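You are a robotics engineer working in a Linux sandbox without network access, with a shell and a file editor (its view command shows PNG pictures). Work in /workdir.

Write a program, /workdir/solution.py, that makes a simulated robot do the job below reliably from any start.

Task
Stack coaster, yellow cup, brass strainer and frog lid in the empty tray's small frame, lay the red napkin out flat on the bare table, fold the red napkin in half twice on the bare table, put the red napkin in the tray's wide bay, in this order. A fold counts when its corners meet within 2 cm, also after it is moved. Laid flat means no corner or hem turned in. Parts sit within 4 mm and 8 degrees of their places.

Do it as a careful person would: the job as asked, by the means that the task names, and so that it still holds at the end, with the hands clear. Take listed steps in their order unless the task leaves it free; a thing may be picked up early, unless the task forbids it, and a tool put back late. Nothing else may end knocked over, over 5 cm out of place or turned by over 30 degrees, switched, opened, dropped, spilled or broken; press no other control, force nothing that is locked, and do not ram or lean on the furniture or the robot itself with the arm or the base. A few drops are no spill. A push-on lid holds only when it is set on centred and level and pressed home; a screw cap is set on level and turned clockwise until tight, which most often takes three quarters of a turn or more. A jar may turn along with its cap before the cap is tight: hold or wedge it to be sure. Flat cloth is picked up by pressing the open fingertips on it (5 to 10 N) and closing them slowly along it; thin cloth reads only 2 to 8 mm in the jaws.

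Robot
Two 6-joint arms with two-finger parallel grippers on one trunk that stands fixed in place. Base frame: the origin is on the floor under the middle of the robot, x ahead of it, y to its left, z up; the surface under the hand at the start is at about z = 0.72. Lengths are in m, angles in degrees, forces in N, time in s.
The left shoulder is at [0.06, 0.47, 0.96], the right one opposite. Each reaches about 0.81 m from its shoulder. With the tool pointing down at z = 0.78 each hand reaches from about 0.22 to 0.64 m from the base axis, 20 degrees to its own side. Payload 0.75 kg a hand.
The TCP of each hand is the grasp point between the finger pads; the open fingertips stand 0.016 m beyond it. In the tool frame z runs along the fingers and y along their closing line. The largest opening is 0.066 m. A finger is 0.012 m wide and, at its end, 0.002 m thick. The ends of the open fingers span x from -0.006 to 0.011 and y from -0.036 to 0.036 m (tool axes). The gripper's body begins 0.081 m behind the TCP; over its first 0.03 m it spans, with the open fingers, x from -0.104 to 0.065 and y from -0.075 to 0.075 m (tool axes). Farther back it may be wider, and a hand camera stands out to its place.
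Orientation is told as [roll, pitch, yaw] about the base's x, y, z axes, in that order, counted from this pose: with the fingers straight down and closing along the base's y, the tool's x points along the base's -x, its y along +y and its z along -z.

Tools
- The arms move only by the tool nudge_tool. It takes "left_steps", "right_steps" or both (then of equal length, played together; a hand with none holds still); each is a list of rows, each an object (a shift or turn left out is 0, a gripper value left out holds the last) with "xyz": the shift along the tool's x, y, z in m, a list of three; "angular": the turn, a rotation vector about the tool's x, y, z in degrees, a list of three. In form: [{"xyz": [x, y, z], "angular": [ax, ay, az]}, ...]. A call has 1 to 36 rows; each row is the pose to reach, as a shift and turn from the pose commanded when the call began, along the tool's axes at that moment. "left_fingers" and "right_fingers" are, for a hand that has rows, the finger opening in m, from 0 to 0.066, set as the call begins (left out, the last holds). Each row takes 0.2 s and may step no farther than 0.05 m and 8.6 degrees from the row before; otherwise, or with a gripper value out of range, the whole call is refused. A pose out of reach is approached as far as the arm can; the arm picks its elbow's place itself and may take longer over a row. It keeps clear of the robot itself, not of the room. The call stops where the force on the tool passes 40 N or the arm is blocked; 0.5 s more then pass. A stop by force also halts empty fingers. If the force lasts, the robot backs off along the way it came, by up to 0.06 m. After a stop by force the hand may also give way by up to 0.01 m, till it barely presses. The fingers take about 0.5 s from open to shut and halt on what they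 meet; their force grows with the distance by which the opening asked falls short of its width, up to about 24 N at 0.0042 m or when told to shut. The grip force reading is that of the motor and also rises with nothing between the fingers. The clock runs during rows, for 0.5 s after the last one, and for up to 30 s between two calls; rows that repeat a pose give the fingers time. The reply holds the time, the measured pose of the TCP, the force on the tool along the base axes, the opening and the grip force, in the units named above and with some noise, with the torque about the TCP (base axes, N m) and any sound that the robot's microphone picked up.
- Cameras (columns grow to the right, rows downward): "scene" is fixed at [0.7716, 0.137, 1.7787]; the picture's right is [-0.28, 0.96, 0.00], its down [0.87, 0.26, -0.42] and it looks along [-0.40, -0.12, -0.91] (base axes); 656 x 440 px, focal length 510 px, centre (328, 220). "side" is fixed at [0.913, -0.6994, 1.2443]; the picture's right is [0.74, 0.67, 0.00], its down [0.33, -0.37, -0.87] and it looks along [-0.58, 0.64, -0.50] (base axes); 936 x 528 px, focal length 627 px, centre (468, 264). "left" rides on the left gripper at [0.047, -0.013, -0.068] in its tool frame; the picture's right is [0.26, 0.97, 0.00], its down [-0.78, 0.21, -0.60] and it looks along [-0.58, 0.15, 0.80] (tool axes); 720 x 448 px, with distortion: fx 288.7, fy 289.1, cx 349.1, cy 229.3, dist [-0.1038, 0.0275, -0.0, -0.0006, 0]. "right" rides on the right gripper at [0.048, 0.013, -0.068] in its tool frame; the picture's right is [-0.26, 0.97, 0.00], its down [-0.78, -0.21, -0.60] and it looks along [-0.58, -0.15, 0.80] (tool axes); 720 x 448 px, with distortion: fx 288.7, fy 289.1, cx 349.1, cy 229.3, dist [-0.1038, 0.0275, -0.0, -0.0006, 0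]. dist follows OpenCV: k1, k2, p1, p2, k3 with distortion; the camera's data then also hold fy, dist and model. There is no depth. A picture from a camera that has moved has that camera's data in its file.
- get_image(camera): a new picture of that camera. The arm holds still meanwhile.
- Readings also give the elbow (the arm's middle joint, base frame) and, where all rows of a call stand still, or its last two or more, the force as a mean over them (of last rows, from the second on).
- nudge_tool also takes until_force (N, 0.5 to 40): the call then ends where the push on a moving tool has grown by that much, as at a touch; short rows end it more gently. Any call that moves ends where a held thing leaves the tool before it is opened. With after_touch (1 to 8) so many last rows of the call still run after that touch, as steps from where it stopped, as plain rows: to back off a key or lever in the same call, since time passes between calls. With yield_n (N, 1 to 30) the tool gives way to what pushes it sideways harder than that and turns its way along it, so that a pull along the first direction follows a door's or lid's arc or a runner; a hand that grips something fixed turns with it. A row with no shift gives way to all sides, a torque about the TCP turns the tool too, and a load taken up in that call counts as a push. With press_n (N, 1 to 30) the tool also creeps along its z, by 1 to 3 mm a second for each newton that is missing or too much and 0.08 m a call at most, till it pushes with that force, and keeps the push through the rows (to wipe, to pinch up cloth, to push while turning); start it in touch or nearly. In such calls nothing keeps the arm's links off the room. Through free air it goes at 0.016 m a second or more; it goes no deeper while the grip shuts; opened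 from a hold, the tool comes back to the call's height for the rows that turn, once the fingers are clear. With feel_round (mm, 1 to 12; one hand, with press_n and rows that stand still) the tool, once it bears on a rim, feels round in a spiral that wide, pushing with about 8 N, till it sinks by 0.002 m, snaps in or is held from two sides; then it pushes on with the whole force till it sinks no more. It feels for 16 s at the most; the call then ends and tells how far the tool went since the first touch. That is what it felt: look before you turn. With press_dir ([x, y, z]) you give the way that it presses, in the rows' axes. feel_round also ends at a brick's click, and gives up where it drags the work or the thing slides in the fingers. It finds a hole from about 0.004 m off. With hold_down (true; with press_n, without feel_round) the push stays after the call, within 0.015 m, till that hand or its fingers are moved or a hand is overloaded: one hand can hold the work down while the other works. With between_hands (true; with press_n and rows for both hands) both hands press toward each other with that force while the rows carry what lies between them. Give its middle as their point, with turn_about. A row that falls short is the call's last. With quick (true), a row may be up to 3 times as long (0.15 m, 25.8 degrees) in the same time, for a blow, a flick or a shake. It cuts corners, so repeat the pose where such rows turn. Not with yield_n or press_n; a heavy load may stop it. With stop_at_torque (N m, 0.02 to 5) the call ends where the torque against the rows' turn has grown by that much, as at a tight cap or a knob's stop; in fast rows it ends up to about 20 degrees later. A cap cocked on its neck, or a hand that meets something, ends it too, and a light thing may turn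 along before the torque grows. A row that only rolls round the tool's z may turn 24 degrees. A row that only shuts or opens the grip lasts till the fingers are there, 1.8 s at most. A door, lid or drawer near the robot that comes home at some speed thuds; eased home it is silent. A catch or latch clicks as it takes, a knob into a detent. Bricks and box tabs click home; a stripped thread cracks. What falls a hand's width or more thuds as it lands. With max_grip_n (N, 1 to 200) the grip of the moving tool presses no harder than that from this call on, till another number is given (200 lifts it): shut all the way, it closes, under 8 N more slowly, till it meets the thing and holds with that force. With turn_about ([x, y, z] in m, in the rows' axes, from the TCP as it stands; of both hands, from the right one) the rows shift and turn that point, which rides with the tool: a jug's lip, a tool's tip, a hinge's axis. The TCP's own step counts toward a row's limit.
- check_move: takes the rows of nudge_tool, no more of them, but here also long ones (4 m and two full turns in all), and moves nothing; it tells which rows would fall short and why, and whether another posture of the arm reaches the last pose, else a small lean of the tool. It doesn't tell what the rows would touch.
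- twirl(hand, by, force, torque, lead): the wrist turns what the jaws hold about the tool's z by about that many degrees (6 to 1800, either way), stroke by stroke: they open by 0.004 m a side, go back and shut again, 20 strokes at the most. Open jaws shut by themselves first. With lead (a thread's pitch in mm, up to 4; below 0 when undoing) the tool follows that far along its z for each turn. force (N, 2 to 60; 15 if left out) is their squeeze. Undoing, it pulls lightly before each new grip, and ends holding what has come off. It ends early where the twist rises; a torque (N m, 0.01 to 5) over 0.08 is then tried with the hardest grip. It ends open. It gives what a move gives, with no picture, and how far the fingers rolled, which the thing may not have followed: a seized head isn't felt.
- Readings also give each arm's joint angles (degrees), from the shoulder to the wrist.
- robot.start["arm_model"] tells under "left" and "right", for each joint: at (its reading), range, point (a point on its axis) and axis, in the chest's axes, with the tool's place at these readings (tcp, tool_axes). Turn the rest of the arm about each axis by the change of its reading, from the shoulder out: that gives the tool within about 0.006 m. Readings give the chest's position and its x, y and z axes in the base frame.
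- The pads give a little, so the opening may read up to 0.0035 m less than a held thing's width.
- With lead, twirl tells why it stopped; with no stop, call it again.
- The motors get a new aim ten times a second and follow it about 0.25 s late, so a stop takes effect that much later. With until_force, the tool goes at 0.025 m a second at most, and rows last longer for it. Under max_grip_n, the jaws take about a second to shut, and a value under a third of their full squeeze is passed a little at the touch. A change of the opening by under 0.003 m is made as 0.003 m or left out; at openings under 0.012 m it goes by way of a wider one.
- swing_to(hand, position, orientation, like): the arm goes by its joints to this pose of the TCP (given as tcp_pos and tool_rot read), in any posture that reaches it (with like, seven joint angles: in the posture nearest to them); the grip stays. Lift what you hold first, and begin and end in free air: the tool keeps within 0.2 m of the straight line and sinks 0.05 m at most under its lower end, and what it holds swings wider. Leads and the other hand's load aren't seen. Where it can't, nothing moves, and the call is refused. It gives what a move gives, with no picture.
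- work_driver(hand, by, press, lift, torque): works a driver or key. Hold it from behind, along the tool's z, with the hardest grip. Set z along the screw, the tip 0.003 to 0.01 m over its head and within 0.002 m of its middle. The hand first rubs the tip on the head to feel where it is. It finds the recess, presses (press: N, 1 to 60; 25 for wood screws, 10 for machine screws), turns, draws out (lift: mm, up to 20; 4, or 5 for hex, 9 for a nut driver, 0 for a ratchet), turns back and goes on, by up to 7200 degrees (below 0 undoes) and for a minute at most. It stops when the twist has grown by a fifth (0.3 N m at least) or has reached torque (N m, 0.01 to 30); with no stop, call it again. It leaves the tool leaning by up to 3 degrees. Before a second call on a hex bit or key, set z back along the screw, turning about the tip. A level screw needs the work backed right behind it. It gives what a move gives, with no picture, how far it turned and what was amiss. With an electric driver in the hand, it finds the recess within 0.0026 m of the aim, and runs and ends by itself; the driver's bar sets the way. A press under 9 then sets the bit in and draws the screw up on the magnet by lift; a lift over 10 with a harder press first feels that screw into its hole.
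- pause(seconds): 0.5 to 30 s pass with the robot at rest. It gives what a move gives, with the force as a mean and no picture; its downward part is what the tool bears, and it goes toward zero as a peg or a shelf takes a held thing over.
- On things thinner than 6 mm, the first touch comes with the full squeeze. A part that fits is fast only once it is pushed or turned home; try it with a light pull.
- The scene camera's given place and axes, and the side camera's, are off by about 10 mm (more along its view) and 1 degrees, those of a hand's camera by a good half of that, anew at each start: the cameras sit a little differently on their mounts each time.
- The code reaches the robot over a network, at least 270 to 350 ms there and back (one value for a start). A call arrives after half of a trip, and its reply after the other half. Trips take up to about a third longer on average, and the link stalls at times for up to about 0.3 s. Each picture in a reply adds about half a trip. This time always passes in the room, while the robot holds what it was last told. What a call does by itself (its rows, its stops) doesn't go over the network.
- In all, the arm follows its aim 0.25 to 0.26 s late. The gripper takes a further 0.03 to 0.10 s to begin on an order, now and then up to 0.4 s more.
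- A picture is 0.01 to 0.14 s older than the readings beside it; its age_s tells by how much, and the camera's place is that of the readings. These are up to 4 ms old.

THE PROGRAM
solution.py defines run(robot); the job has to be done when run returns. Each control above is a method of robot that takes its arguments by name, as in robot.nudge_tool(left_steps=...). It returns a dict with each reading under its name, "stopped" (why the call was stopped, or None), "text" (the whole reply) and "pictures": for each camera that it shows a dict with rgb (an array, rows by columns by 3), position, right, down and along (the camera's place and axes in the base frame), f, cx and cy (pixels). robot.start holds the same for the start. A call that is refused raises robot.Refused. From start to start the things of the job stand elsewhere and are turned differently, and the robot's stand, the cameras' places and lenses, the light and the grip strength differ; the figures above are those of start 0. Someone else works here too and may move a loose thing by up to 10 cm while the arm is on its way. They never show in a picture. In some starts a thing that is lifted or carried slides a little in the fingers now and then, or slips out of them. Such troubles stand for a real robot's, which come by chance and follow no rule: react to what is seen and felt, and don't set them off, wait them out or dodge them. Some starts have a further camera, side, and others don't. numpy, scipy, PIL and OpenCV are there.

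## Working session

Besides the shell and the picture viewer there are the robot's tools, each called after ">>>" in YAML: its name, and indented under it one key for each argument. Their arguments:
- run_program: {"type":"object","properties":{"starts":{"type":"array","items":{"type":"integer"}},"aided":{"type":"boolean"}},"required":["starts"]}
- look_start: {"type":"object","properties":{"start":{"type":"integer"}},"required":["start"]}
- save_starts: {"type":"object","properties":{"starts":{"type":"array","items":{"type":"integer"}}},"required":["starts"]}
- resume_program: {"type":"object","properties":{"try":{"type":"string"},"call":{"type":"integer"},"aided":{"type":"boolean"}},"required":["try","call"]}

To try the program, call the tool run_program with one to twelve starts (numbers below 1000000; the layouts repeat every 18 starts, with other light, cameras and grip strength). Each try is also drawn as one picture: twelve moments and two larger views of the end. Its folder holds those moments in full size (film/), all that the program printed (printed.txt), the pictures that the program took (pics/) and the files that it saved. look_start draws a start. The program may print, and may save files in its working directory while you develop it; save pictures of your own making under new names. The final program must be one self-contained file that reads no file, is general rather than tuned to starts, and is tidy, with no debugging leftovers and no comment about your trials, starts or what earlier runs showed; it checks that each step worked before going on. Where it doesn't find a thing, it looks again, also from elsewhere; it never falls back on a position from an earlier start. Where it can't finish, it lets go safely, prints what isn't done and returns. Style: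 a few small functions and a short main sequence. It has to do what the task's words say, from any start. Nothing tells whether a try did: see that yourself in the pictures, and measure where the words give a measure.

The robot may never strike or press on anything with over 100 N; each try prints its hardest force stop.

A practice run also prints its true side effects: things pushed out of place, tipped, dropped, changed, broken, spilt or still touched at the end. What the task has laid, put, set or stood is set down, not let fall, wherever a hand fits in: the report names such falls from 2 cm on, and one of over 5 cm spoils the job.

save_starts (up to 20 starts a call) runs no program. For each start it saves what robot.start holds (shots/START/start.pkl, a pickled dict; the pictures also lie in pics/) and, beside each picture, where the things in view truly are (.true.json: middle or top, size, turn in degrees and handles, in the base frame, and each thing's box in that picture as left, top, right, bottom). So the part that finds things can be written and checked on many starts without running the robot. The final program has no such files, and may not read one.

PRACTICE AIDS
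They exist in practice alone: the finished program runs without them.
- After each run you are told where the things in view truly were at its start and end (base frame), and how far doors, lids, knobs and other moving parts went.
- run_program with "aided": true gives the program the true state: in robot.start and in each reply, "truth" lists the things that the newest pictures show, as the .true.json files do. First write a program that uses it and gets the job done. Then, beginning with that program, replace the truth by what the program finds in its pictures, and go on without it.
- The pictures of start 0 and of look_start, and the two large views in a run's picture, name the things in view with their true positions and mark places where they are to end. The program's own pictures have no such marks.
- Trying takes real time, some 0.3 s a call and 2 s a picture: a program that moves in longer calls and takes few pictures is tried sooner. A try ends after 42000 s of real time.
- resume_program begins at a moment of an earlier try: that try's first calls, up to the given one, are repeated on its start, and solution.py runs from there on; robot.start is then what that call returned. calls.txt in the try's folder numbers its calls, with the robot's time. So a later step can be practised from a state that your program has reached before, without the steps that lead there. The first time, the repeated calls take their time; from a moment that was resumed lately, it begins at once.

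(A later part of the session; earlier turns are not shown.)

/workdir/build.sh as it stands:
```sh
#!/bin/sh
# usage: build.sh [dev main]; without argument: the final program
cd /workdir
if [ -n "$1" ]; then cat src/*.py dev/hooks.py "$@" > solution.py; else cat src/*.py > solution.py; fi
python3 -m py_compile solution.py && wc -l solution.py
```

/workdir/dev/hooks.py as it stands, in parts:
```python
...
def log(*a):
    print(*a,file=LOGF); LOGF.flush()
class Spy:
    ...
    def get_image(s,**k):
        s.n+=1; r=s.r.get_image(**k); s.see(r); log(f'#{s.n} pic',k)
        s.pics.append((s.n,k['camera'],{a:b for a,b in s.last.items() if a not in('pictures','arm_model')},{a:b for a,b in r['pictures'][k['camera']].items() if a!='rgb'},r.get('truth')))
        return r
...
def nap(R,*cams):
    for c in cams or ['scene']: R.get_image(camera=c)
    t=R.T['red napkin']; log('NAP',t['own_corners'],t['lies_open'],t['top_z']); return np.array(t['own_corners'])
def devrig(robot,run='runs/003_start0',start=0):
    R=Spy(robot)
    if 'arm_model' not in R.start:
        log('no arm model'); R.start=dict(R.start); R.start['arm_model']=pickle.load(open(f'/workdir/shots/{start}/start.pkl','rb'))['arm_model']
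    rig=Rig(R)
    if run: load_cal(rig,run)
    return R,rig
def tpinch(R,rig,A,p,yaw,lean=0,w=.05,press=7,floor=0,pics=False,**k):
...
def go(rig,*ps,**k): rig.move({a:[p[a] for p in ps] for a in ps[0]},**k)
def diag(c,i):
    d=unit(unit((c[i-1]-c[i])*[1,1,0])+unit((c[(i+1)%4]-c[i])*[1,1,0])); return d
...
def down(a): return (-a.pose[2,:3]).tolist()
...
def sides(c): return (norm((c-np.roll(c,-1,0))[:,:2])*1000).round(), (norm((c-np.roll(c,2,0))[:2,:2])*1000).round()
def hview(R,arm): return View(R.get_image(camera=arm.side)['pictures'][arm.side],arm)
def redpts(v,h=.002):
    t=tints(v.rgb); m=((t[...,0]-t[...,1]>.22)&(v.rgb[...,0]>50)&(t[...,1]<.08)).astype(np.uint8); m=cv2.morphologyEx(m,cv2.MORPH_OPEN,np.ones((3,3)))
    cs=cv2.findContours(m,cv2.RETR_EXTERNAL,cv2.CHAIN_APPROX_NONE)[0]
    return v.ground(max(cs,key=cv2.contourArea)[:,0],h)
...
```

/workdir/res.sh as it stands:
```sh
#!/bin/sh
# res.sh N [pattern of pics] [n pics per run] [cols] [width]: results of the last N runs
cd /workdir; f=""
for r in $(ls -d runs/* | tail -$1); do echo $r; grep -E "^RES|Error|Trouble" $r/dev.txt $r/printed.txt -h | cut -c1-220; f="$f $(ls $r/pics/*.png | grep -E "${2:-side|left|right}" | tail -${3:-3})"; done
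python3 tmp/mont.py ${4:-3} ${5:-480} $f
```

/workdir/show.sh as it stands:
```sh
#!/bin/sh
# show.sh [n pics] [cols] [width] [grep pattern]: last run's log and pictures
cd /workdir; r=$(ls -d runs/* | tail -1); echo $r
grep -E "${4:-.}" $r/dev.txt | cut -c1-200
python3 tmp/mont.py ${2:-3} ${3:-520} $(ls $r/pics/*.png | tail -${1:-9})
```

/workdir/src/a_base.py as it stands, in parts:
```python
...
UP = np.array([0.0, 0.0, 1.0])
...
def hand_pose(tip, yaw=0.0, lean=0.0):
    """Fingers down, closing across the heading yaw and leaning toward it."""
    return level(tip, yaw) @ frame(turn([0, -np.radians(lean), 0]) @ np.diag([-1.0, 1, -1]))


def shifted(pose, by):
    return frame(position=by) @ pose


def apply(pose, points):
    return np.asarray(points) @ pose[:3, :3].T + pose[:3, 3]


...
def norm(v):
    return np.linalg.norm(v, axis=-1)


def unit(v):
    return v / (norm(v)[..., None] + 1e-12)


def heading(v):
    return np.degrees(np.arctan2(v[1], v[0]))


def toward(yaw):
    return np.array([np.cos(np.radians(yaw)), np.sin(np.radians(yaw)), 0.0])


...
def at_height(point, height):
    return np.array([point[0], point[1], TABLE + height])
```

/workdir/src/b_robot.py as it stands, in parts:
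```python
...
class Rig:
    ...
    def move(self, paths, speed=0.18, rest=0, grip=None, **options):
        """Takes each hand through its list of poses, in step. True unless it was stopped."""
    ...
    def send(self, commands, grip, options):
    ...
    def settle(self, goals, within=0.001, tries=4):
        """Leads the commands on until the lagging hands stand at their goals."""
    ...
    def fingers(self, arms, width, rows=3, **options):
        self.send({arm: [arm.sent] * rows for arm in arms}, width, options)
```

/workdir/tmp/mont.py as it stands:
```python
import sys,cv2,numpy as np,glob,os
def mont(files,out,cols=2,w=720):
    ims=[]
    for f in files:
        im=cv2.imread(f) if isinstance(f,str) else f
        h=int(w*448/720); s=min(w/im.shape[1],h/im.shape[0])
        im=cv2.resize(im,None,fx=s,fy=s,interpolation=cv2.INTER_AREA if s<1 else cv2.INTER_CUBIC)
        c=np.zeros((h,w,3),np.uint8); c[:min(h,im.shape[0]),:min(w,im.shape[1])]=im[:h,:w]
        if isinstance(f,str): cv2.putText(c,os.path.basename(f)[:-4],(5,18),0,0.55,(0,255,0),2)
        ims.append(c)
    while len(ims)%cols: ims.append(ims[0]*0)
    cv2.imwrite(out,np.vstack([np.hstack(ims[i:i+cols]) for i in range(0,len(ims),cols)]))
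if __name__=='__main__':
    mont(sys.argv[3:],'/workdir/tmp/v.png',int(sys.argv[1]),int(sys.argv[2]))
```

>>> resume_program:
  try: "012_start0"
  call: 154
  aided: true

```text
start 0: the program ran to its end; ended at 268 s after 15 calls; force stops 0; side effects: cup lotus was pushed out of place; dish frog was pushed out of place; cup carved was pushed out of place; picture: runs/030_start0/film.png
truly, at the start (base frame, m): wooden coaster middle [0.597, 0.286, 0.728], turned 164.0 degrees; yellow guest cup middle [0.587, 0.156, 0.745], turned 103.0 degrees; brass strainer middle [0.428, 0.124, 0.736], turned 94.0 degrees; frog lid middle [0.366, 0.035, 0.737], turned -45.0 degrees; red napkin middle [0.399, -0.296, 0.738], its own corners [[0.318, -0.228, 0.749], [0.323, -0.365, 0.748], [0.481, -0.365, 0.725], [0.466, -0.215, 0.73]], 31% lying open; bare table top [0.493, 0.04, 0.72], turned -90.0 degrees; tray's wide bay top [0.385, 0.364, 0.726], turned -90.0 degrees; guest tray middle [0.385, 0.32, 0.728], turned -90.0 degrees; bamboo dish middle [0.401, -0.297, 0.731], turned -86.0 degrees; spare wooden slat middle [0.692, 0.385, 0.886], turned -90.0 degrees; white-rimmed tasting cup middle [0.795, 0.153, 0.754], turned -160.0 degrees
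truly, at the end (base frame, m): wooden coaster middle [0.665, 0.268, 0.728], turned 167.0 degrees; yellow guest cup middle [0.387, 0.229, 0.751], turned 134.0 degrees; brass strainer middle [0.387, 0.229, 0.77], turned 136.0 degrees; frog lid middle [0.387, 0.228, 0.797], turned 10.0 degrees; red napkin middle [0.404, -0.004, 0.724], its own corners [[0.255, 0.121, 0.721], [0.294, -0.147, 0.73], [0.544, -0.124, 0.736], [0.525, 0.13, 0.728]], 90% lying open; bare table top [0.493, 0.04, 0.72], turned -90.0 degrees; tray's wide bay top [0.385, 0.364, 0.726], turned -90.0 degrees; bamboo dish middle [0.402, -0.296, 0.731], turned -86.0 degrees; guest tray middle [0.385, 0.32, 0.728], turned -90.0 degrees; moss-glazed tasting cup middle [0.799, -0.031, 0.754], turned 150.0 degrees; black tasting cup middle [0.824, -0.13, 0.756], turned 125.0 degrees; wooden tea tray middle [0.815, 0.015, 0.73], turned -91.0 degrees; tea serving jug middle [0.813, -0.269, 0.764], turned -130.0 degrees; pitted tasting cup middle [0.827, 0.057, 0.756], turned 175.0 degrees; white-rimmed tasting cup middle [0.795, 0.153, 0.754], turned -160.0 degrees; gift box middle [0.62, -0.53, 0.768], turned -85.0 degrees
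truly, parts that move: tea scale tare button slides from 0 (shut) to 2 (open) mm: -0 at the start, -0 to -0 on the way, -0 at the end
```

>>> resume_program:
  try: "012_start0"
  call: 154
  aided: true

```text
start 0: the program ran to its end; ended at 264 s after 15 calls; force stops 0; side effects: cup lotus was pushed out of place; dish frog was pushed out of place; cup carved was pushed out of place; picture: runs/031_start0/film.png
truly, at the start (base frame, m): wooden coaster middle [0.597, 0.286, 0.728], turned 164.0 degrees; yellow guest cup middle [0.587, 0.156, 0.745], turned 103.0 degrees; brass strainer middle [0.428, 0.124, 0.736], turned 94.0 degrees; frog lid middle [0.366, 0.035, 0.737], turned -45.0 degrees; red napkin middle [0.399, -0.296, 0.738], its own corners [[0.318, -0.228, 0.749], [0.323, -0.365, 0.748], [0.481, -0.365, 0.725], [0.466, -0.215, 0.73]], 31% lying open; bare table top [0.493, 0.04, 0.72], turned -90.0 degrees; tray's wide bay top [0.385, 0.364, 0.726], turned -90.0 degrees; guest tray middle [0.385, 0.32, 0.728], turned -90.0 degrees; bamboo dish middle [0.401, -0.297, 0.731], turned -86.0 degrees; spare wooden slat middle [0.692, 0.385, 0.886], turned -90.0 degrees; white-rimmed tasting cup middle [0.795, 0.153, 0.754], turned -160.0 degrees
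truly, at the end (base frame, m): wooden coaster middle [0.665, 0.268, 0.728], turned 167.0 degrees; yellow guest cup middle [0.387, 0.229, 0.751], turned 134.0 degrees; brass strainer middle [0.387, 0.229, 0.77], turned 136.0 degrees; frog lid middle [0.387, 0.228, 0.797], turned 10.0 degrees; red napkin middle [0.403, -0.003, 0.723], its own corners [[0.257, 0.123, 0.721], [0.29, -0.144, 0.731], [0.546, -0.122, 0.726], [0.523, 0.136, 0.728]], 92% lying open; bare table top [0.493, 0.04, 0.72], turned -90.0 degrees; tray's wide bay top [0.385, 0.364, 0.726], turned -90.0 degrees; bamboo dish middle [0.402, -0.296, 0.731], turned -86.0 degrees; guest tray middle [0.385, 0.32, 0.728], turned -90.0 degrees; moss-glazed tasting cup middle [0.799, -0.031, 0.754], turned 150.0 degrees; black tasting cup middle [0.824, -0.13, 0.756], turned 125.0 degrees; wooden tea tray middle [0.815, 0.015, 0.73], turned -91.0 degrees; tea serving jug middle [0.813, -0.269, 0.764], turned -130.0 degrees; pitted tasting cup middle [0.827, 0.057, 0.756], turned 175.0 degrees; white-rimmed tasting cup middle [0.795, 0.153, 0.754], turned -160.0 degrees; tea scale tare button middle [0.924, -0.005, 0.739], slid to -0.0 (shut 0.0, open 0.002)
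truly, parts that move: tea scale tare button slides from 0 (shut) to 2 (open) mm: -0 at the start, -0 to -0 on the way, -0 at the end
```

>>> resume_program:
  try: "012_start0"
  call: 154
  aided: true

```text
start 0: the program ran to its end; ended at 268 s after 15 calls; force stops 0; side effects: cup lotus was pushed out of place; dish frog was pushed out of place; cup carved was pushed out of place; picture: runs/032_start0/film.png
truly, at the start (base frame, m): wooden coaster middle [0.597, 0.286, 0.728], turned 164.0 degrees; yellow guest cup middle [0.587, 0.156, 0.745], turned 103.0 degrees; brass strainer middle [0.428, 0.124, 0.736], turned 94.0 degrees; frog lid middle [0.366, 0.035, 0.737], turned -45.0 degrees; red napkin middle [0.399, -0.296, 0.738], its own corners [[0.318, -0.228, 0.749], [0.323, -0.365, 0.748], [0.481, -0.365, 0.725], [0.466, -0.215, 0.73]], 31% lying open; bare table top [0.493, 0.04, 0.72], turned -90.0 degrees; tray's wide bay top [0.385, 0.364, 0.726], turned -90.0 degrees; guest tray middle [0.385, 0.32, 0.728], turned -90.0 degrees; bamboo dish middle [0.401, -0.297, 0.731], turned -86.0 degrees; spare wooden slat middle [0.692, 0.385, 0.886], turned -90.0 degrees; white-rimmed tasting cup middle [0.795, 0.153, 0.754], turned -160.0 degrees
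truly, at the end (base frame, m): wooden coaster middle [0.665, 0.268, 0.728], turned 167.0 degrees; yellow guest cup middle [0.387, 0.229, 0.751], turned 134.0 degrees; brass strainer middle [0.387, 0.229, 0.77], turned 136.0 degrees; frog lid middle [0.387, 0.228, 0.797], turned 10.0 degrees; red napkin middle [0.401, -0.003, 0.723], its own corners [[0.256, 0.123, 0.721], [0.289, -0.143, 0.731], [0.535, -0.128, 0.724], [0.52, 0.136, 0.728]], 91% lying open; bare table top [0.493, 0.04, 0.72], turned -90.0 degrees; tray's wide bay top [0.385, 0.364, 0.726], turned -90.0 degrees; bamboo dish middle [0.402, -0.296, 0.731], turned -86.0 degrees; guest tray middle [0.385, 0.32, 0.728], turned -90.0 degrees; moss-glazed tasting cup middle [0.799, -0.031, 0.754], turned 150.0 degrees; black tasting cup middle [0.824, -0.13, 0.756], turned 125.0 degrees; wooden tea tray middle [0.815, 0.015, 0.73], turned -91.0 degrees; tea serving jug middle [0.813, -0.269, 0.764], turned -130.0 degrees; pitted tasting cup middle [0.827, 0.057, 0.756], turned 175.0 degrees; white-rimmed tasting cup middle [0.795, 0.153, 0.754], turned -160.0 degrees; tea scale tare button middle [0.924, -0.005, 0.739], slid to -0.0 (shut 0.0, open 0.002)
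truly, parts that move: tea scale tare button slides from 0 (shut) to 2 (open) mm: -0 at the start, -0 to -0 on the way, -0 at the end
```

```bash
cd /workdir && ./res.sh 3 right 4 4 400
```

```text
runs/030_start0
RES Q dict(w=60,d=20,n=6)
RES pinch right [-2. -0.  5.] [0. 2. 5.] [2. 5. 4.] w 0 0.0027
RES 0.0024 [ 11. -15.  13.]
RES after [ 1.  3. 15.]
runs/031_start0
RES Q dict(w=45,d=12,n=6)
RES pinch right [-3. -1.  5.] [1. 2. 5.] [1. 3. 5.] w 0 0.0019
RES 0.0019 [10. -8.  3.]
RES after [3. 5. 5.]
runs/032_start0
RES Q dict(w=28,d=22,n=7)
RES pinch right [-2. -0.  5.] [0. 2. 5.] [2. 3. 5.] w 0 0.0022
RES 0.0022 [ 19. -10.   1.]
RES after [-8. -1.  3.]
```

View /workdir/tmp/v.png

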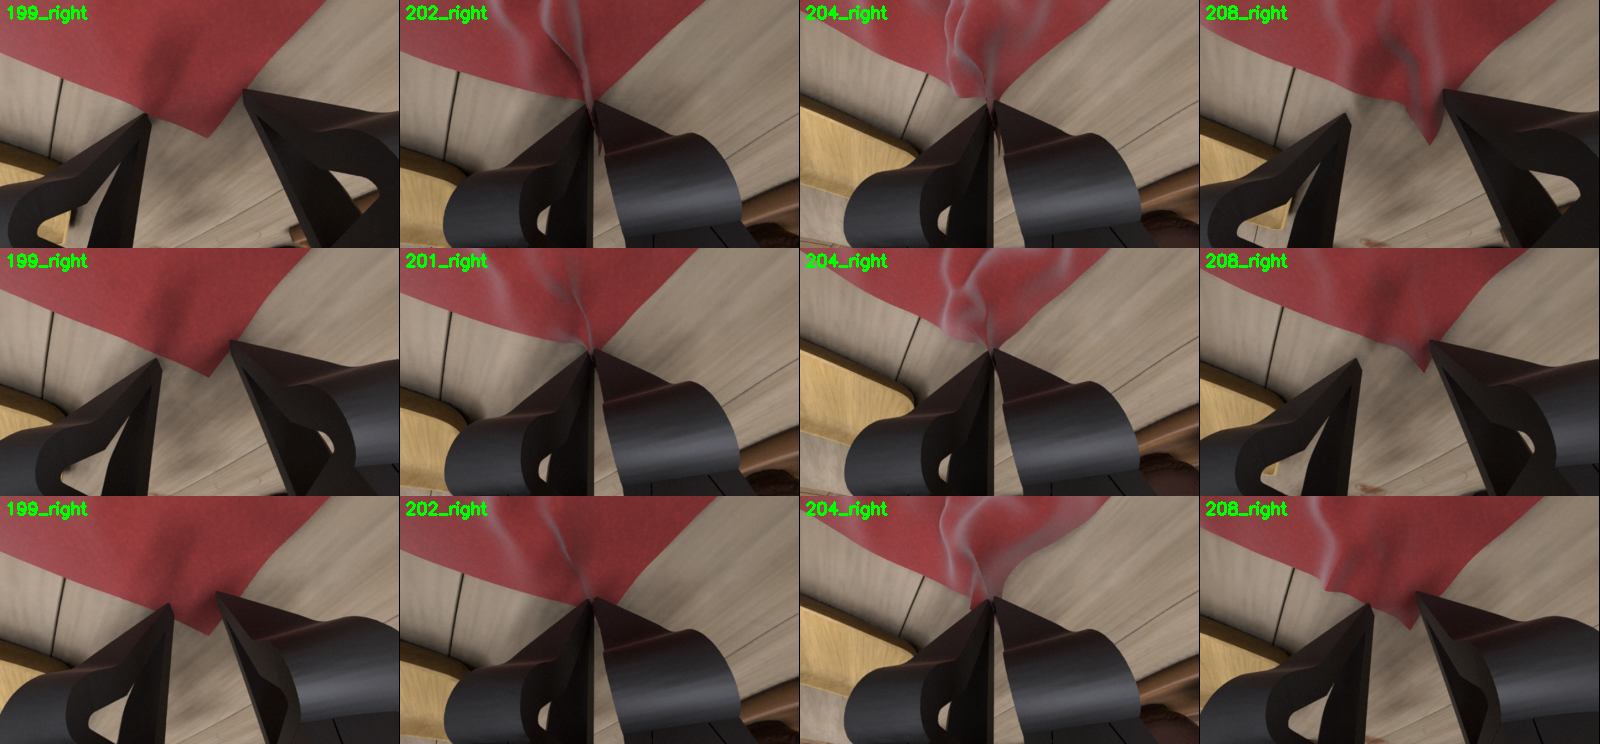

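```bash
cd /workdir
for r in 008 011 012 018; do echo "== $r"; sed -n '/^def run(robot)/,$p' runs/${r}_start0/solution.py | cut -c1-260; done; grep NAP runs/018_start0/dev.txt
```

```text
== 008
def run(robot):
    R,rig=devrig(robot); L,A=rig.arms
    c=nap(R); mid=np.array([.401,-.297,c[0,2]])
    d=unit(mid-c[0]); p=c[0]+d*.04
    g=tpinch(R,rig,A,p,heading(d),0,.04,7,.005,pics=True)
    rig.move({A:[shifted(g,UP*.05)]},speed=.08); nap(R,'side')
    q=np.array([.33,-.07,0])
    rig.move({A:[hand_pose(at_height(q,.05),heading(d)-20,0)]},speed=.08); nap(R,'side')
    rig.move({A:[hand_pose(at_height(q,.005),heading(d)-20,0)]},speed=.05); rig.fingers([A],.05); R.get_image(camera='right')
    rig.move({A:[hand_pose(at_height(q,.1),heading(d)-20,0),hand_pose([.33,-.22,.90],0,0)]},speed=.15); nap(R,'side','right','scene')
== 011
def run(robot):
    R,rig=devrig(robot); L,A=rig.arms
    rig.move({A:[hand_pose([.39,-.16,.775],-60,0),hand_pose([.44,-.02,.76],-85,0),hand_pose([.44,.0,.725],-85,0)]},speed=.08)
    rig.fingers([A],.05)
    rig.move({A:[hand_pose([.42,-.02,.82],-85,0),hand_pose([.25,-.25,.90],0,0)]},speed=.18); c=nap(R,'scene')
    d=diag(c,0); p=c[0]+d*.022
    g=tpinch(R,rig,L,p,heading(d),10,.03,7,0,pics=True)
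    if L.width<.001: return
    rig.move({L:[shifted(g,UP*.04),hand_pose([.45,.13,.755],-80,10)]},speed=.08); c=nap(R,'side','scene')
    if c[1,0]<.27: return
    d=diag(c,1); p=c[1]+d*.022
    h=tpinch(R,rig,A,p,heading(d),0,.03,7,0,pics=True)
    if A.width<.001: return
    rig.move({A:[shifted(h,UP*.04)]},speed=.08)
    go(rig,both(rig,.38,.15,.115,15),both(rig,.50,.31,.125,45),speed=.12); nap(R,'side')
    go(rig,both(rig,.60,.29,.125,55),speed=.12); nap(R,'side')
    go(rig,both(rig,.56,.22,.125,45),both(rig,.33,.03,.125,0),both(rig,.29,.02,.125,0),speed=.1); nap(R,'side','scene')
== 012
def run(robot):
    R,rig=devrig(robot); L,A=rig.arms
    go(rig,both(rig,.29,.003,.127,0),speed=.05); log('down',L.tip,A.tip)
    rig.fingers([L,A],.04); nap(R,'left','right')
    go(rig,both(rig,.29,.05,.127,0),both(rig,.27,.16,.15,10)); c=nap(R,'left','right','scene','side')
== 018
def run(robot):
    R,rig=devrig(robot); L,A=rig.arms
    c=nap(R); dl,dr=diag(c,0),diag(c,1)
    G={L:hand_pose(at_height(c[0]+dl*.024+[0,.003,0],0),heading(dl),0),A:hand_pose(at_height(c[1]+dr*.022+[.004,-.003,0],.005),heading(dr),0)}
    if not pinch2(R,rig,G,.028,8,True): return
    H=.123
    go(rig,both(rig,.29,.08,H,0),both(rig,.33,.20,H,0),both(rig,.28,.30,H,0),both(rig,.24,.30,H,0),speed=.1); nap(R,'side')
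    go(rig,both(rig,.29,.25,H,0),both(rig,.35,.22,H,0),both(rig,.44,.14,H,0),speed=.08); c=nap(R,'side','left','right')
    E={L:c[3]+toward(-45)*.02,A:c[2]+toward(45)*.02}
    P=lambda dx,z:{a:hand_pose(at_height(E[a]+[dx,0,0],z+(.005 if a is A else 0)),-45 if a is L else 45,0) for a in G}
    go(rig,P(.11,.115),P(.035,.04),speed=.06); c=nap(R,'side','left','right')
    go(rig,P(0,.012),speed=.04); c=nap(R)
    E={L:E[L]+(c[3]-c[0])*[1,1,0],A:E[A]+(c[2]-c[1])*[1,1,0]}
    go(rig,P(0,.003),speed=.04); c=nap(R,'side'); log(c[0]-c[3],c[1]-c[2])
    rig.fingers([L,A],.03); nap(R,'left','right')
    go(rig,P(0,.05),both(rig,.27,.16,.15,10)); c=nap(R,'scene','side'); log('err',c[0]-c[3],c[1]-c[2])
NAP [[0.258, 0.123, 0.721], [0.283, -0.137, 0.732], [0.543, -0.127, 0.721], [0.514, 0.145, 0.728]] 0.94 0.735
NAP [[0.213, 0.13, 1.022], [0.234, -0.123, 1.015], [0.255, -0.136, 0.782], [0.255, 0.135, 0.796]] 0.17 1.022
NAP [[0.404, 0.129, 0.868], [0.422, -0.124, 0.857], [0.325, -0.133, 0.721], [0.344, 0.14, 0.721]] 0.47 0.869
NAP [[0.359, 0.132, 0.761], [0.358, -0.122, 0.757], [0.324, -0.133, 0.721], [0.344, 0.14, 0.721]] 0.5 0.761
NAP [[0.326, 0.133, 0.735], [0.328, -0.121, 0.733], [0.318, -0.131, 0.721], [0.34, 0.141, 0.721]] 0.48 0.738
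NAP [[0.332, 0.13, 0.735], [0.32, -0.125, 0.732], [0.31, -0.134, 0.72], [0.345, 0.139, 0.721]] 0.47 0.739
NAP [[0.344, 0.143, 0.721], [0.314, -0.127, 0.731], [0.305, -0.132, 0.72], [0.355, 0.141, 0.72]] 0.48 0.737
NAP [[0.331, 0.133, 0.725], [0.302, -0.127, 0.739], [0.299, -0.137, 0.721], [0.347, 0.134, 0.721]] 0.49 0.739
```

```bash
cd /workdir && ls runs/008_start0/pics runs/005_start0/pics runs/011_start0/pics | tr '\n' ' '; python3 tmp/mont.py 3 520 $(ls runs/005_start0/pics/*right.png | head -3) $(ls runs/008_start0/pics/*right.png | head -3)
```

```text
runs/005_start0/pics: 150_scene.json 150_scene.png 153_right.json 153_right.png 155_right.json 155_right.png 159_right.json 159_right.png 161_right.json 161_right.png 162_side.json 162_side.png 165_side.json 165_side.png 169_side.json 169_side.png 170_right.json 170_right.png  runs/008_start0/pics: 140_scene.json 140_scene.png 145_right.json 145_right.png 148_right.json 148_right.png 150_side.json 150_side.png 152_side.json 152_side.png 156_right.json 156_right.png 158_side.json 158_side.png 159_right.json 159_right.png 160_scene.json 160_scene.png  runs/011_start0/pics: 156_scene.json 156_scene.png 161_left.json 161_left.png 164_left.json 164_left.png 166_side.json 166_side.png 167_scene.json 167_scene.png 172_right.json 172_right.png 175_right.json 175_right.png 178_side.json 178_side.png 180_side.json 180_side.png 183_side.json 183_side.png 184_scene.json 184_scene.png 
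```

View /workdir/tmp/v.png

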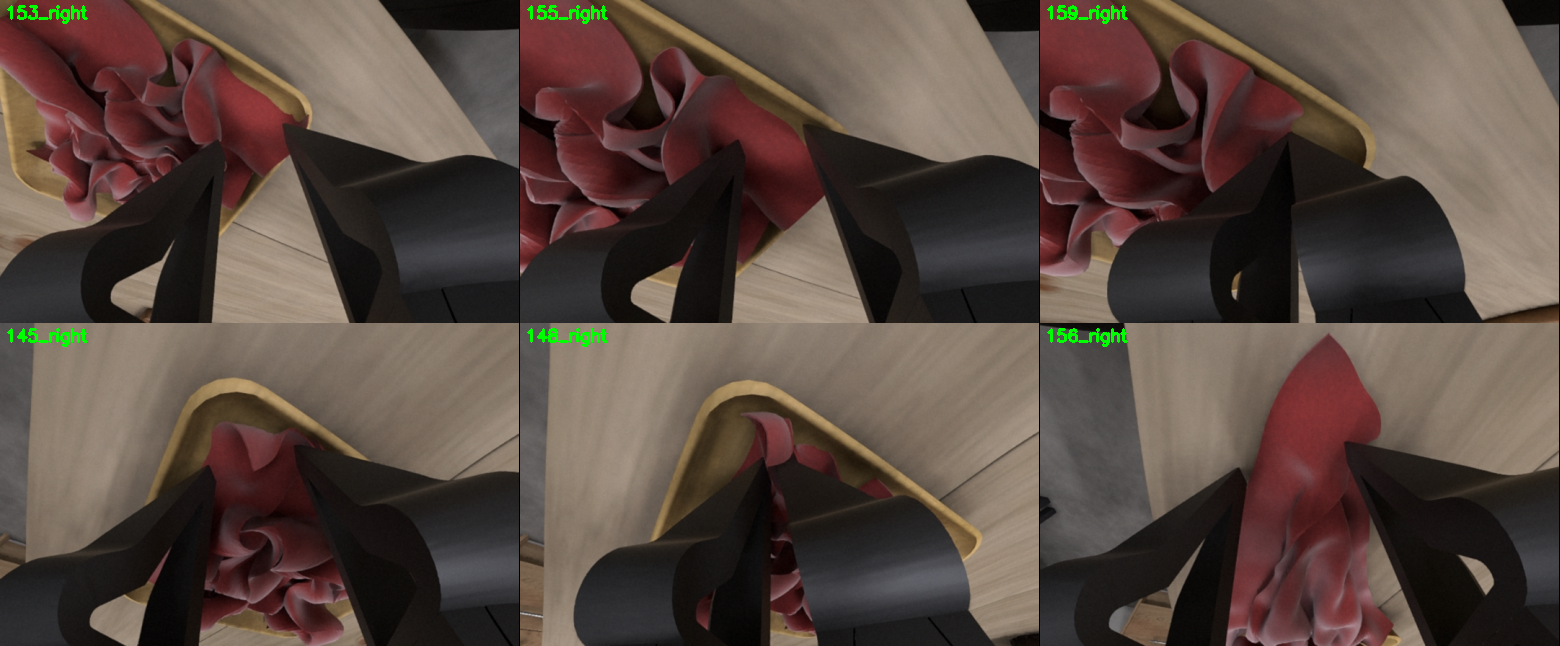

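```bash
cd /workdir && cat >> dev/hooks.py <<'EOF'
EDGE=.011; FLOOR={'left':.0005,'right':.005}
def cpose(p,yaw,lean):
    g=hand_pose(np.zeros(3),yaw,lean); return shifted(g,np.array(p)-apply(g,[EDGE,0,0]))
def spose(a,corner,yaw,lean,bite,z=0):
    inn=min(.017,.003/np.tan(np.radians(max(lean,1))))
    return cpose(at_height(np.array([corner[0],corner[1],0])+toward(yaw)*(bite-inn),FLOOR[a.side]+z),yaw,lean)
def sweep(R,rig,G,w=.05,press=6,pic=False):
    go(rig,{a:shifted(g,UP*.06) for a,g in G.items()},{a:shifted(g,UP*.025) for a,g in G.items()},grip=w); rig.settle({a:shifted(g,UP*.025) for a,g in G.items()},.002,1)
    go(rig,{a:shifted(a.aim,UP*-.027) for a,g in G.items()},speed=.06)
    for a,g in G.items():
        d0=(a.tip-g[:3,3])*1000
        rig.send({a:[a.sent]*3},None,dict(press_n=press,press_dir=down(a))); d1=(a.tip-g[:3,3])*1000
        if pic: R.get_image(camera=a.side)
        rig.send({a:[a.sent]*4},0,dict(press_n=press,press_dir=down(a)))
        log('RES sweep',a.side,d0.round(),d1.round(),((a.tip-g[:3,3])*1000).round(),'w',a.width)
        if pic: R.get_image(camera=a.side)
    return all(a.width>.001 for a in G)
def pair(rig,mid,psi,half,z,lean,bite=.019,spread=45):
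    """poses that put the held corners at mid +- half across heading psi"""
    mid=np.array([mid[0],mid[1],0]); le=lean if np.ndim(lean) else (lean,lean)
    return {a:spose(a,mid+s*half*toward(psi+90),psi-s*spread,l,bite,z) for a,s,l in zip(rig.arms,(1,-1),le)}
EOF
cat > dev/x4.py <<'EOF'
def run(robot):
    R,rig=devrig(robot); L,A=rig.arms
    c=nap(R); mid=np.array([.401,-.297,c[0,2]]); d=unit(mid-c[0])
    g=tpinch(R,rig,A,c[0]+d*.04,heading(d),0,.04,7,.005)
    rig.move({A:[shifted(g,UP*.05),hand_pose([.39,-.16,.775],-60,0),hand_pose([.44,-.02,.76],-85,0),hand_pose([.44,.0,.728],-85,0)]},speed=.1)
    rig.fingers([A],.05)
    rig.move({A:[hand_pose([.42,-.02,.82],-85,0),hand_pose([.25,-.25,.90],0,0)]},speed=.18); c=nap(R,'scene')
    if not sweep(R,rig,{L:spose(L,c[0],heading(diag(c,0)),10,.019)},pic=True): return
    rig.move({L:[shifted(L.aim,UP*.04),hand_pose([.45,.14,.755],-80,10)]},speed=.1); c=nap(R,'scene')
    if c[1,0]<.28: return
    if not sweep(R,rig,{A:spose(A,c[1],heading(diag(c,1)),0,.019)},pic=True): return
    rig.move({A:[shifted(A.aim,UP*.04)]},speed=.08)
    P=lambda x,z,l,h=.135:pair(rig,[x,0],0,h,z,l)
    go(rig,P(.37,.15,15,.125),P(.49,.31,45),P(.59,.30,55),speed=.14); nap(R,'side')
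    go(rig,P(.55,.22,45),P(.34,.03,10),P(.30,.015,10),P(.295,.003,10),speed=.1); nap(R)
    rig.fingers([L,A],.045)
    go(rig,P(.29,.05,10),P(.26,.16,10,.16)); c=nap(R,'left','right','scene','side'); log('RES',sides(c))
EOF
./build.sh dev/x4.py
```

```text
425 solution.py
```

>>> resume_program:
  try: "004_start0"
  call: 113
  aided: true

```text
start 0: the program ran to its end; ended at 232 s after 37 calls; force stops 1, the hardest at 40 N; side effects: cup lotus was pushed out of place; dish frog was pushed out of place; cup carved was pushed out of place; picture: runs/033_start0/film.png
truly, at the start (base frame, m): wooden coaster middle [0.597, 0.286, 0.728], turned 164.0 degrees; yellow guest cup middle [0.587, 0.156, 0.745], turned 103.0 degrees; brass strainer middle [0.428, 0.124, 0.736], turned 94.0 degrees; frog lid middle [0.366, 0.035, 0.737], turned -45.0 degrees; red napkin middle [0.399, -0.296, 0.738], its own corners [[0.318, -0.228, 0.749], [0.323, -0.365, 0.748], [0.481, -0.365, 0.725], [0.466, -0.215, 0.73]], 31% lying open; bare table top [0.493, 0.04, 0.72], turned -90.0 degrees; tray's wide bay top [0.385, 0.364, 0.726], turned -90.0 degrees; guest tray middle [0.385, 0.32, 0.728], turned -90.0 degrees; bamboo dish middle [0.401, -0.297, 0.731], turned -86.0 degrees; spare wooden slat middle [0.692, 0.385, 0.886], turned -90.0 degrees; white-rimmed tasting cup middle [0.795, 0.153, 0.754], turned -160.0 degrees
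truly, at the end (base frame, m): wooden coaster middle [0.665, 0.268, 0.728], turned 167.0 degrees; yellow guest cup middle [0.387, 0.229, 0.751], turned 134.0 degrees; brass strainer middle [0.387, 0.229, 0.77], turned 136.0 degrees; frog lid middle [0.387, 0.228, 0.797], turned 10.0 degrees; red napkin middle [0.435, 0.0, 0.723], its own corners [[0.296, 0.134, 0.732], [0.291, -0.127, 0.722], [0.568, -0.137, 0.721], [0.569, 0.129, 0.722]], 94% lying open; bare table top [0.493, 0.04, 0.72], turned -90.0 degrees; tray's wide bay top [0.385, 0.364, 0.726], turned -90.0 degrees; bamboo dish middle [0.402, -0.296, 0.731], turned -86.0 degrees; guest tray middle [0.385, 0.32, 0.728], turned -90.0 degrees
```

```bash
cd /workdir && ./show.sh 12 4 400 "RES|NAP"; tail -1 $(ls -d runs/* | tail -1)/calls.txt | cut -c1-100
```

```text
runs/033_start0
NAP [[0.318, -0.228, 0.749], [0.323, -0.365, 0.748], [0.481, -0.365, 0.725], [0.466, -0.215, 0.73]] 0.31 0.766
NAP [[0.449, 0.037, 0.739], [0.292, -0.17, 0.721], [0.45, -0.305, 0.725], [0.409, -0.205, 0.721]] 0.51 0.76
RES sweep left [-1. -2. -3.] [ 1. -3. -3.] [ 1. -4. -3.] w 0.0019
NAP [[0.449, 0.152, 0.753], [0.293, -0.049, 0.721], [0.445, -0.207, 0.744], [0.401, -0.111, 0.721]] 0.58 0.757
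RES sweep right [-0.  1. -0.] [-0.  1. -0.] [ 1.  1. -0.] w 0.0011
NAP [[0.593, 0.131, 1.027], [0.6, -0.118, 1.014], [0.615, -0.087, 0.761], [0.621, 0.17, 0.823]] 0.12 1.053
NAP [[0.304, 0.133, 0.739], [0.297, -0.126, 0.728], [0.569, -0.136, 0.721], [0.569, 0.129, 0.722]] 0.91 0.743
NAP [[0.296, 0.134, 0.732], [0.291, -0.127, 0.722], [0.568, -0.137, 0.721], [0.569, 0.129, 0.722]] 0.94 0.736
RES (array([261., 277., 266., 273.]), array([384., 378.]))
150 231.2 s get_image
```

View /workdir/tmp/v.png

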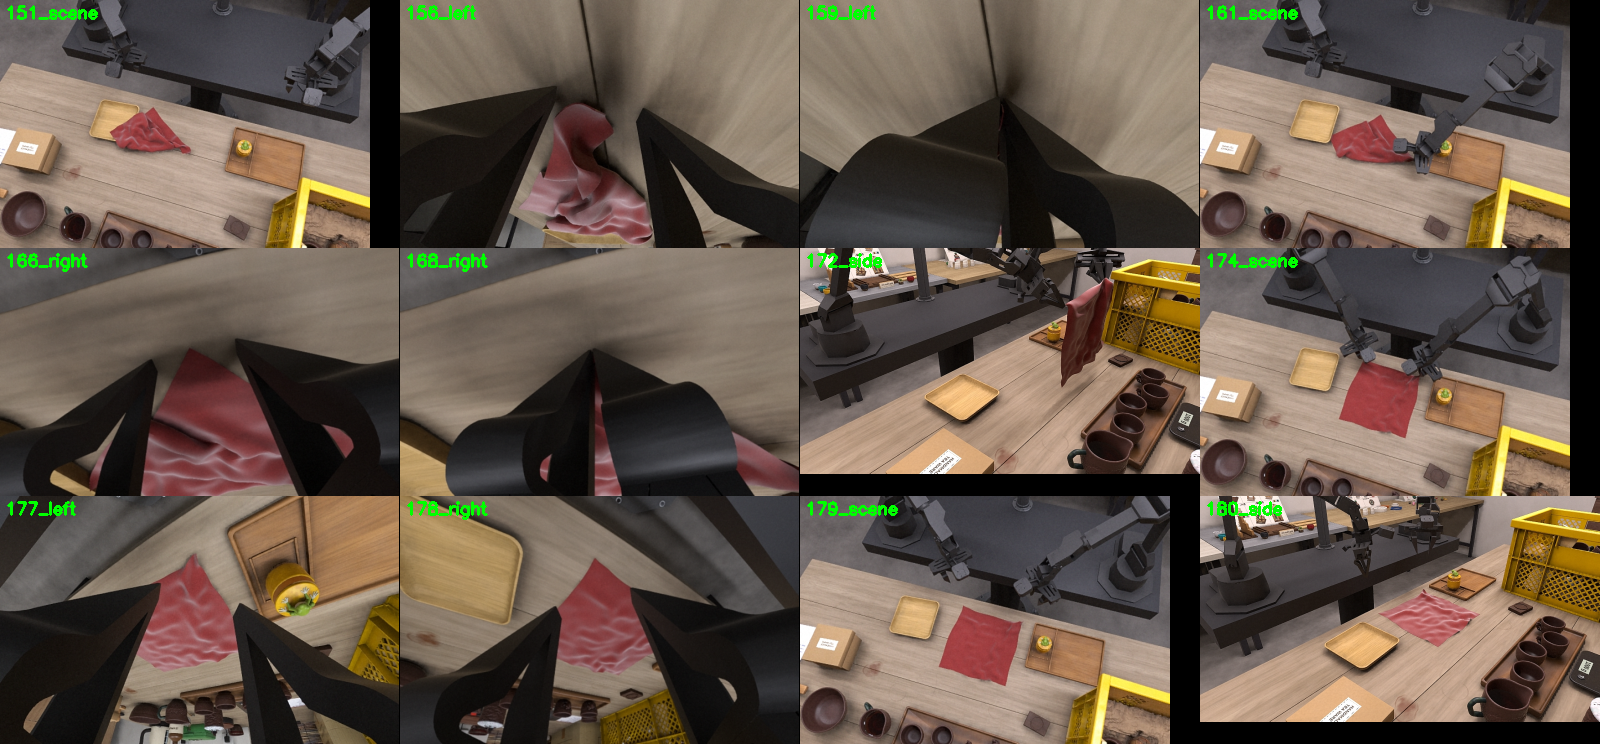

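```bash
cd /workdir && grep -E "^#" runs/033_start0/dev.txt | grep -v pic | cut -c1-250 | sed -n 1,30p
```

```text
#2 t=162.9 rt=337 10 {'right_fingers': 0.04} r:[0.3493, -0.247, 0.7829][2.5, 1.3, -44.5] F[2.9, 1.1, 3.2] w0.04  
#3 t=164.2 rt=338 2 {} r:[0.3482, -0.2504, 0.777][1.8, 1.1, -44.4] F[0.7, 0.5, 2.9] w0.04  
#4 t=165.9 rt=342 4 {} r:[0.3495, -0.2492, 0.7454][2.4, 1.0, -44.8] F[0.4, -0.6, 6.0] w0.0397  
#5 t=167.9 rt=352 6 {'press_n': 7, 'press_dir': [-0.0005137998721759205, -0.012371696033154588, 0.9999233356347645]} r:[0.35, -0.2489, 0.7421][2.6, 1.0, -44.7] F[-1.4, -2.8, 11.2] w0.0394  
#6 t=174.8 rt=393 6 {'press_n': 7, 'press_dir': [-0.0005137998721759205, -0.012371696033154588, 0.9999233356347645], 'right_fingers': 0.0} r:[0.3508, -0.2477, 0.7419][2.8, 0.9, -44.8] F[-1.9, -1.7, 10.8] w0.0035  
#7 t=179.5 rt=418 19 {} r:[0.4351, -0.0016, 0.746][-0.9, 2.7, -88.5] F[-20.2, -24.1, 7.3] w0.0019  
#8 t=181.8 rt=426 3 {'right_fingers': 0.05} r:[0.4349, -0.0018, 0.7439][-0.8, 2.7, -88.5] F[-12.9, -17.1, 5.1] w0.0505  
#9 t=185.8 rt=432 16 {} r:[0.2438, -0.2475, 0.9123][1.9, 1.2, -4.0] F[4.0, 5.3, -1.3] w0.0505  
#11 t=190.9 rt=436 18 {'left_fingers': 0.05} l:[0.4428, 0.0322, 0.7674][-1.0, -12.0, -111.4] F[-7.0, 6.9, 3.0] w0.0502  
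#12 t=192.1 rt=437 2 {} l:[0.4484, 0.0264, 0.7681][-0.9, -12.6, -111.6] F[-11.5, 10.8, 2.5] w0.0502  
#13 t=193.6 rt=438 3 {} l:[0.4486, 0.0262, 0.7422][-1.3, -12.6, -111.6] F[-9.8, 9.7, 2.4] w0.0502  
#14 t=195.1 rt=441 3 {'press_n': 6, 'press_dir': [0.17602639251453264, 0.011710688657572894, 0.9843157871889928]} l:[0.4503, 0.0253, 0.7421][-1.0, -12.8, -111.4] F[-6.9, 7.8, 10.8] w0.0489  
#16 t=199.4 rt=453 4 {'press_n': 6, 'press_dir': [0.1794320673574029, 0.006447754857219137, 0.9837492361680122], 'left_fingers': 0.0} l:[0.4503, 0.0243, 0.7421][-0.8, -12.9, -111.4] F[-6.7, 6.9, 10.2] w0.0019  
#18 t=202.6 rt=465 9 {} l:[0.4517, 0.1452, 0.7595][-2.1, -10.8, -77.7] F[9.4, -6.7, -4.8] w0.0019  
#20 t=205.5 rt=473 8 {'right_fingers': 0.05} r:[0.2978, -0.0533, 0.7596][1.1, 1.5, -1.5] F[-4.1, -7.6, 2.2] w0.0505  
#21 t=206.8 rt=477 2 {} r:[0.301, -0.0441, 0.7598][2.4, 0.7, -1.4] F[-5.6, -8.7, 3.2] w0.0505  
#22 t=208.3 rt=481 3 {} r:[0.3012, -0.0441, 0.736][2.6, 0.6, -1.6] F[-1.6, -4.6, 6.7] w0.0508  
#23 t=209.7 rt=485 3 {'press_n': 6, 'press_dir': [0.0030216027611281652, -0.00747073155215715, 0.9999675285162163]} r:[0.3012, -0.0438, 0.736][2.7, 0.6, -1.6] F[-3.6, -7.7, 10.8] w0.051  
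#25 t=212.3 rt=493 4 {'press_n': 6, 'press_dir': [0.0031273521318880364, -0.009154178160716972, 0.9999532092507355], 'right_fingers': 0.0} r:[0.3023, -0.0439, 0.7357][2.6, 0.6, -1.7] F[0.6, 1.0, 9.3] w0.0011  
#27 t=214.2 rt=500 3 {} r:[0.2992, -0.0455, 0.7612][1.8, 1.3, -1.3] F[3.0, 6.5, -6.3] w0.0011  
#28 t=218.9 rt=516 19 {} l:[0.5985, 0.136, 1.0385][-4.4, -55.4, -40.5] F[-8.5, 4.6, -0.9] w0.0019 r:[0.5956, -0.1309, 1.0354][7.8, -55.8, 35.5] F[-9.5, -3.5, -0.7] w0.0011  
#30 t=225.1 rt=538 24 {} l:[0.31, 0.1296, 0.7449][-1.6, -10.8, -42.2] F[0.6, -1.3, 3.7] w0.0019 r:[0.2996, -0.1208, 0.7455][2.5, -11.7, 39.9] F[0.9, 1.0, 3.8] w0.0011  
#32 t=227.2 rt=543 3 {'left_fingers': 0.045, 'right_fingers': 0.045} l:[0.3088, 0.1326, 0.743][-1.3, -10.3, -41.9] F[-2.9, 4.2, 3.2] w0.0446 r:[0.2991, -0.1212, 0.7444][2.5, -11.7, 40.1] F[0.3, 0.9, 3.0] w0.0456  
#33 t=229.3 rt=545 6 {} l:[0.2703, 0.1555, 0.8925][-1.9, -9.8, -42.6] F[3.6, -6.0, -2.7] w0.0446 r:[0.2628, -0.1456, 0.8929][2.6, -10.5, 40.7] F[3.2, 5.7, -1.9] w0.0456  
```

```bash
cd /workdir
sed -i 's/rig.send({a:\[a.sent\]\*4},0,dict(press_n=press/rig.send({a:[a.sent]*2},0,dict(press_n=press/' dev/hooks.py
cat >> dev/hooks.py <<'EOF'
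def seecorner(R,a,guess,yaw,h=.004,r=.05):
    P=redpts(hview(R,a),h); P=P[norm((P-guess)[:,:2])<r]; p=P[np.argmin(P@toward(yaw))]; log('RES see',a.side,((p-guess)*1000).round()[:2]); return p
def cfold(R,rig,mid,psi,half,lean,bite,targets,lift,spread=45):
    mid=np.array([*mid,0]); P=lambda s,z,l=lean:pair(rig,mid+toward(psi)*s,psi,half,z,l,bite,spread)
    go(rig,*lift,P(-.04,.29),speed=.14); nap(R,'side')
    go(rig,P(0,.25),P(.07,.21),P(.145,.125,np.maximum(lean,25)),speed=.1); c=nap(R,'side')
    T=targets(c); mid=(T[0]+T[1])/2*[1,1,0]; psi=heading(T[0]-T[1])-90; log('RES free',T,psi,norm(T[0]-T[1]))
    Q=lambda z:{a:spose(a,t,psi-s*spread,l,bite,z) for a,t,s,l in zip(rig.arms,T,(1,-1),np.broadcast_to(lean,2))}
    go(rig,P(.075,.11),P(.03,.07),Q(.035),speed=.08); c=nap(R,'side','left','right')
    T=targets(c); log('RES free',T)
    rig.settle(Q(.03),.002,1); go(rig,{a:shifted(a.aim,UP*-.026) for a in rig.arms},speed=.04); c=nap(R); log('RES at',[((a.tip-g[:3,3])*1000).round() for a,g in Q(0).items()])
    rig.fingers(rig.arms,.025,2)
    go(rig,{a:shifted(a.aim,UP*.04) for a in rig.arms},speed=.06); nap(R,'left','right')
    return mid,psi
EOF
cat > dev/x4.py <<'EOF'
def run(robot):
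    R,rig=devrig(robot); L,A=rig.arms
    c=nap(R)
    if not sweep(R,rig,{L:spose(L,c[0],-45,10,.019),A:spose(A,c[1],45,10,.019)}): return
    H=.135
    lift=[pair(rig,[.30,0],0,H,.05,10),pair(rig,[.35,0],0,H,.18,10),pair(rig,[.37,.01],-15,H,.29,10)]
    mid,psi=cfold(R,rig,[.372,.025],-35,H,10,.019,lambda c:(c[3],c[2]),lift)
    go(rig,pair(rig,mid,psi,H,.14,10),{L:hand_pose([.30,.15,.90],-40,0),A:hand_pose([.24,-.22,.88],45,0)}); c=nap(R,'scene','side'); log('RES err',(c[0]-c[3])*1000,(c[1]-c[2])*1000)
EOF
./build.sh dev/x4.py
```

```text
430 solution.py
```

>>> resume_program:
  try: "033_start0"
  call: 150
  aided: true

```text
start 0: the program ran to its end; ended at 270 s after 26 calls; force stops 0; side effects: cup lotus was pushed out of place; dish frog was pushed out of place; cup carved was pushed out of place; picture: runs/034_start0/film.png
truly, at the start (base frame, m): wooden coaster middle [0.597, 0.286, 0.728], turned 164.0 degrees; yellow guest cup middle [0.587, 0.156, 0.745], turned 103.0 degrees; brass strainer middle [0.428, 0.124, 0.736], turned 94.0 degrees; frog lid middle [0.366, 0.035, 0.737], turned -45.0 degrees; red napkin middle [0.399, -0.296, 0.738], its own corners [[0.318, -0.228, 0.749], [0.323, -0.365, 0.748], [0.481, -0.365, 0.725], [0.466, -0.215, 0.73]], 31% lying open; bare table top [0.493, 0.04, 0.72], turned -90.0 degrees; tray's wide bay top [0.385, 0.364, 0.726], turned -90.0 degrees; guest tray middle [0.385, 0.32, 0.728], turned -90.0 degrees; bamboo dish middle [0.401, -0.297, 0.731], turned -86.0 degrees; spare wooden slat middle [0.692, 0.385, 0.886], turned -90.0 degrees; white-rimmed tasting cup middle [0.795, 0.153, 0.754], turned -160.0 degrees
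truly, at the end (base frame, m): wooden coaster middle [0.665, 0.268, 0.728], turned 167.0 degrees; yellow guest cup middle [0.387, 0.229, 0.751], turned 134.0 degrees; brass strainer middle [0.387, 0.229, 0.77], turned 136.0 degrees; frog lid middle [0.387, 0.228, 0.797], turned 10.0 degrees; red napkin middle [0.442, -0.01, 0.725], its own corners [[0.457, 0.132, 0.733], [0.307, -0.087, 0.725], [0.309, -0.062, 0.721], [0.494, 0.126, 0.721]], 49% lying open; bare table top [0.493, 0.04, 0.72], turned -90.0 degrees; tray's wide bay top [0.385, 0.364, 0.726], turned -90.0 degrees; bamboo dish middle [0.402, -0.296, 0.731], turned -86.0 degrees; white-rimmed tasting cup middle [0.795, 0.153, 0.754], turned -160.0 degrees; spare wooden slat middle [0.688, 0.399, 0.885], turned -92.0 degrees; moss-glazed tasting cup middle [0.799, -0.031, 0.754], turned 150.0 degrees; pitted tasting cup middle [0.827, 0.057, 0.756], turned 175.0 degrees; guest tray middle [0.385, 0.32, 0.728], turned -90.0 degrees; wooden tea tray middle [0.815, 0.015, 0.73], turned -91.0 degrees; black tasting cup middle [0.824, -0.13, 0.756], turned 125.0 degrees; white tea cup middle [0.697, 0.472, 0.872], turned 143.0 degrees
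truly, parts that move: tea scale tare button slides from 0 (shut) to 2 (open) mm: -0 at the start, -0 to -0 on the way, -0 at the end
```

```bash
cd /workdir && ./show.sh 12 4 400 "RES|NAP"; tail -1 $(ls -d runs/* | tail -1)/calls.txt | cut -c1-100
```

```text
runs/034_start0
NAP [[0.296, 0.134, 0.732], [0.291, -0.127, 0.722], [0.568, -0.137, 0.721], [0.569, 0.129, 0.722]] 0.94 0.736
RES sweep left [ 1.  0. -2.] [ 1.  0. -2.] [ 0. -3. -2.] w 0.0019
RES sweep right [ 0. -0. -1.] [ 0. -1. -1.] [ 2.  1. -1.] w 0.0014
NAP [[0.416, 0.155, 1.026], [0.263, -0.061, 1.008], [0.291, -0.051, 0.739], [0.456, 0.158, 0.776]] 0.1 1.026
NAP [[0.553, 0.062, 0.887], [0.41, -0.155, 0.859], [0.311, -0.066, 0.721], [0.493, 0.125, 0.721]] 0.5 0.89
RES free (array([0.493, 0.125, 0.721]), array([ 0.311, -0.066,  0.721])) -43.61779630330303 0.2638275952208184
NAP [[0.541, 0.074, 0.871], [0.374, -0.133, 0.85], [0.311, -0.065, 0.721], [0.493, 0.125, 0.721]] 0.46 0.872
RES free (array([0.493, 0.125, 0.721]), array([ 0.311, -0.065,  0.721]))
NAP [[0.495, 0.114, 0.751], [0.311, -0.083, 0.72], [0.31, -0.064, 0.721], [0.494, 0.126, 0.721]] 0.47 0.752
RES at [array([-1., -9., 13.]), array([  1., -18.,  -1.])]
NAP [[0.457, 0.132, 0.733], [0.307, -0.087, 0.725], [0.309, -0.062, 0.721], [0.494, 0.126, 0.721]] 0.49 0.74
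NAP [[0.457, 0.132, 0.733], [0.307, -0.087, 0.725], [0.309, -0.062, 0.721], [0.494, 0.126, 0.721]] 0.49 0.74
RES err [-37.   6.  12.] [ -2. -25.   4.]
176 269.3 s get_image
```

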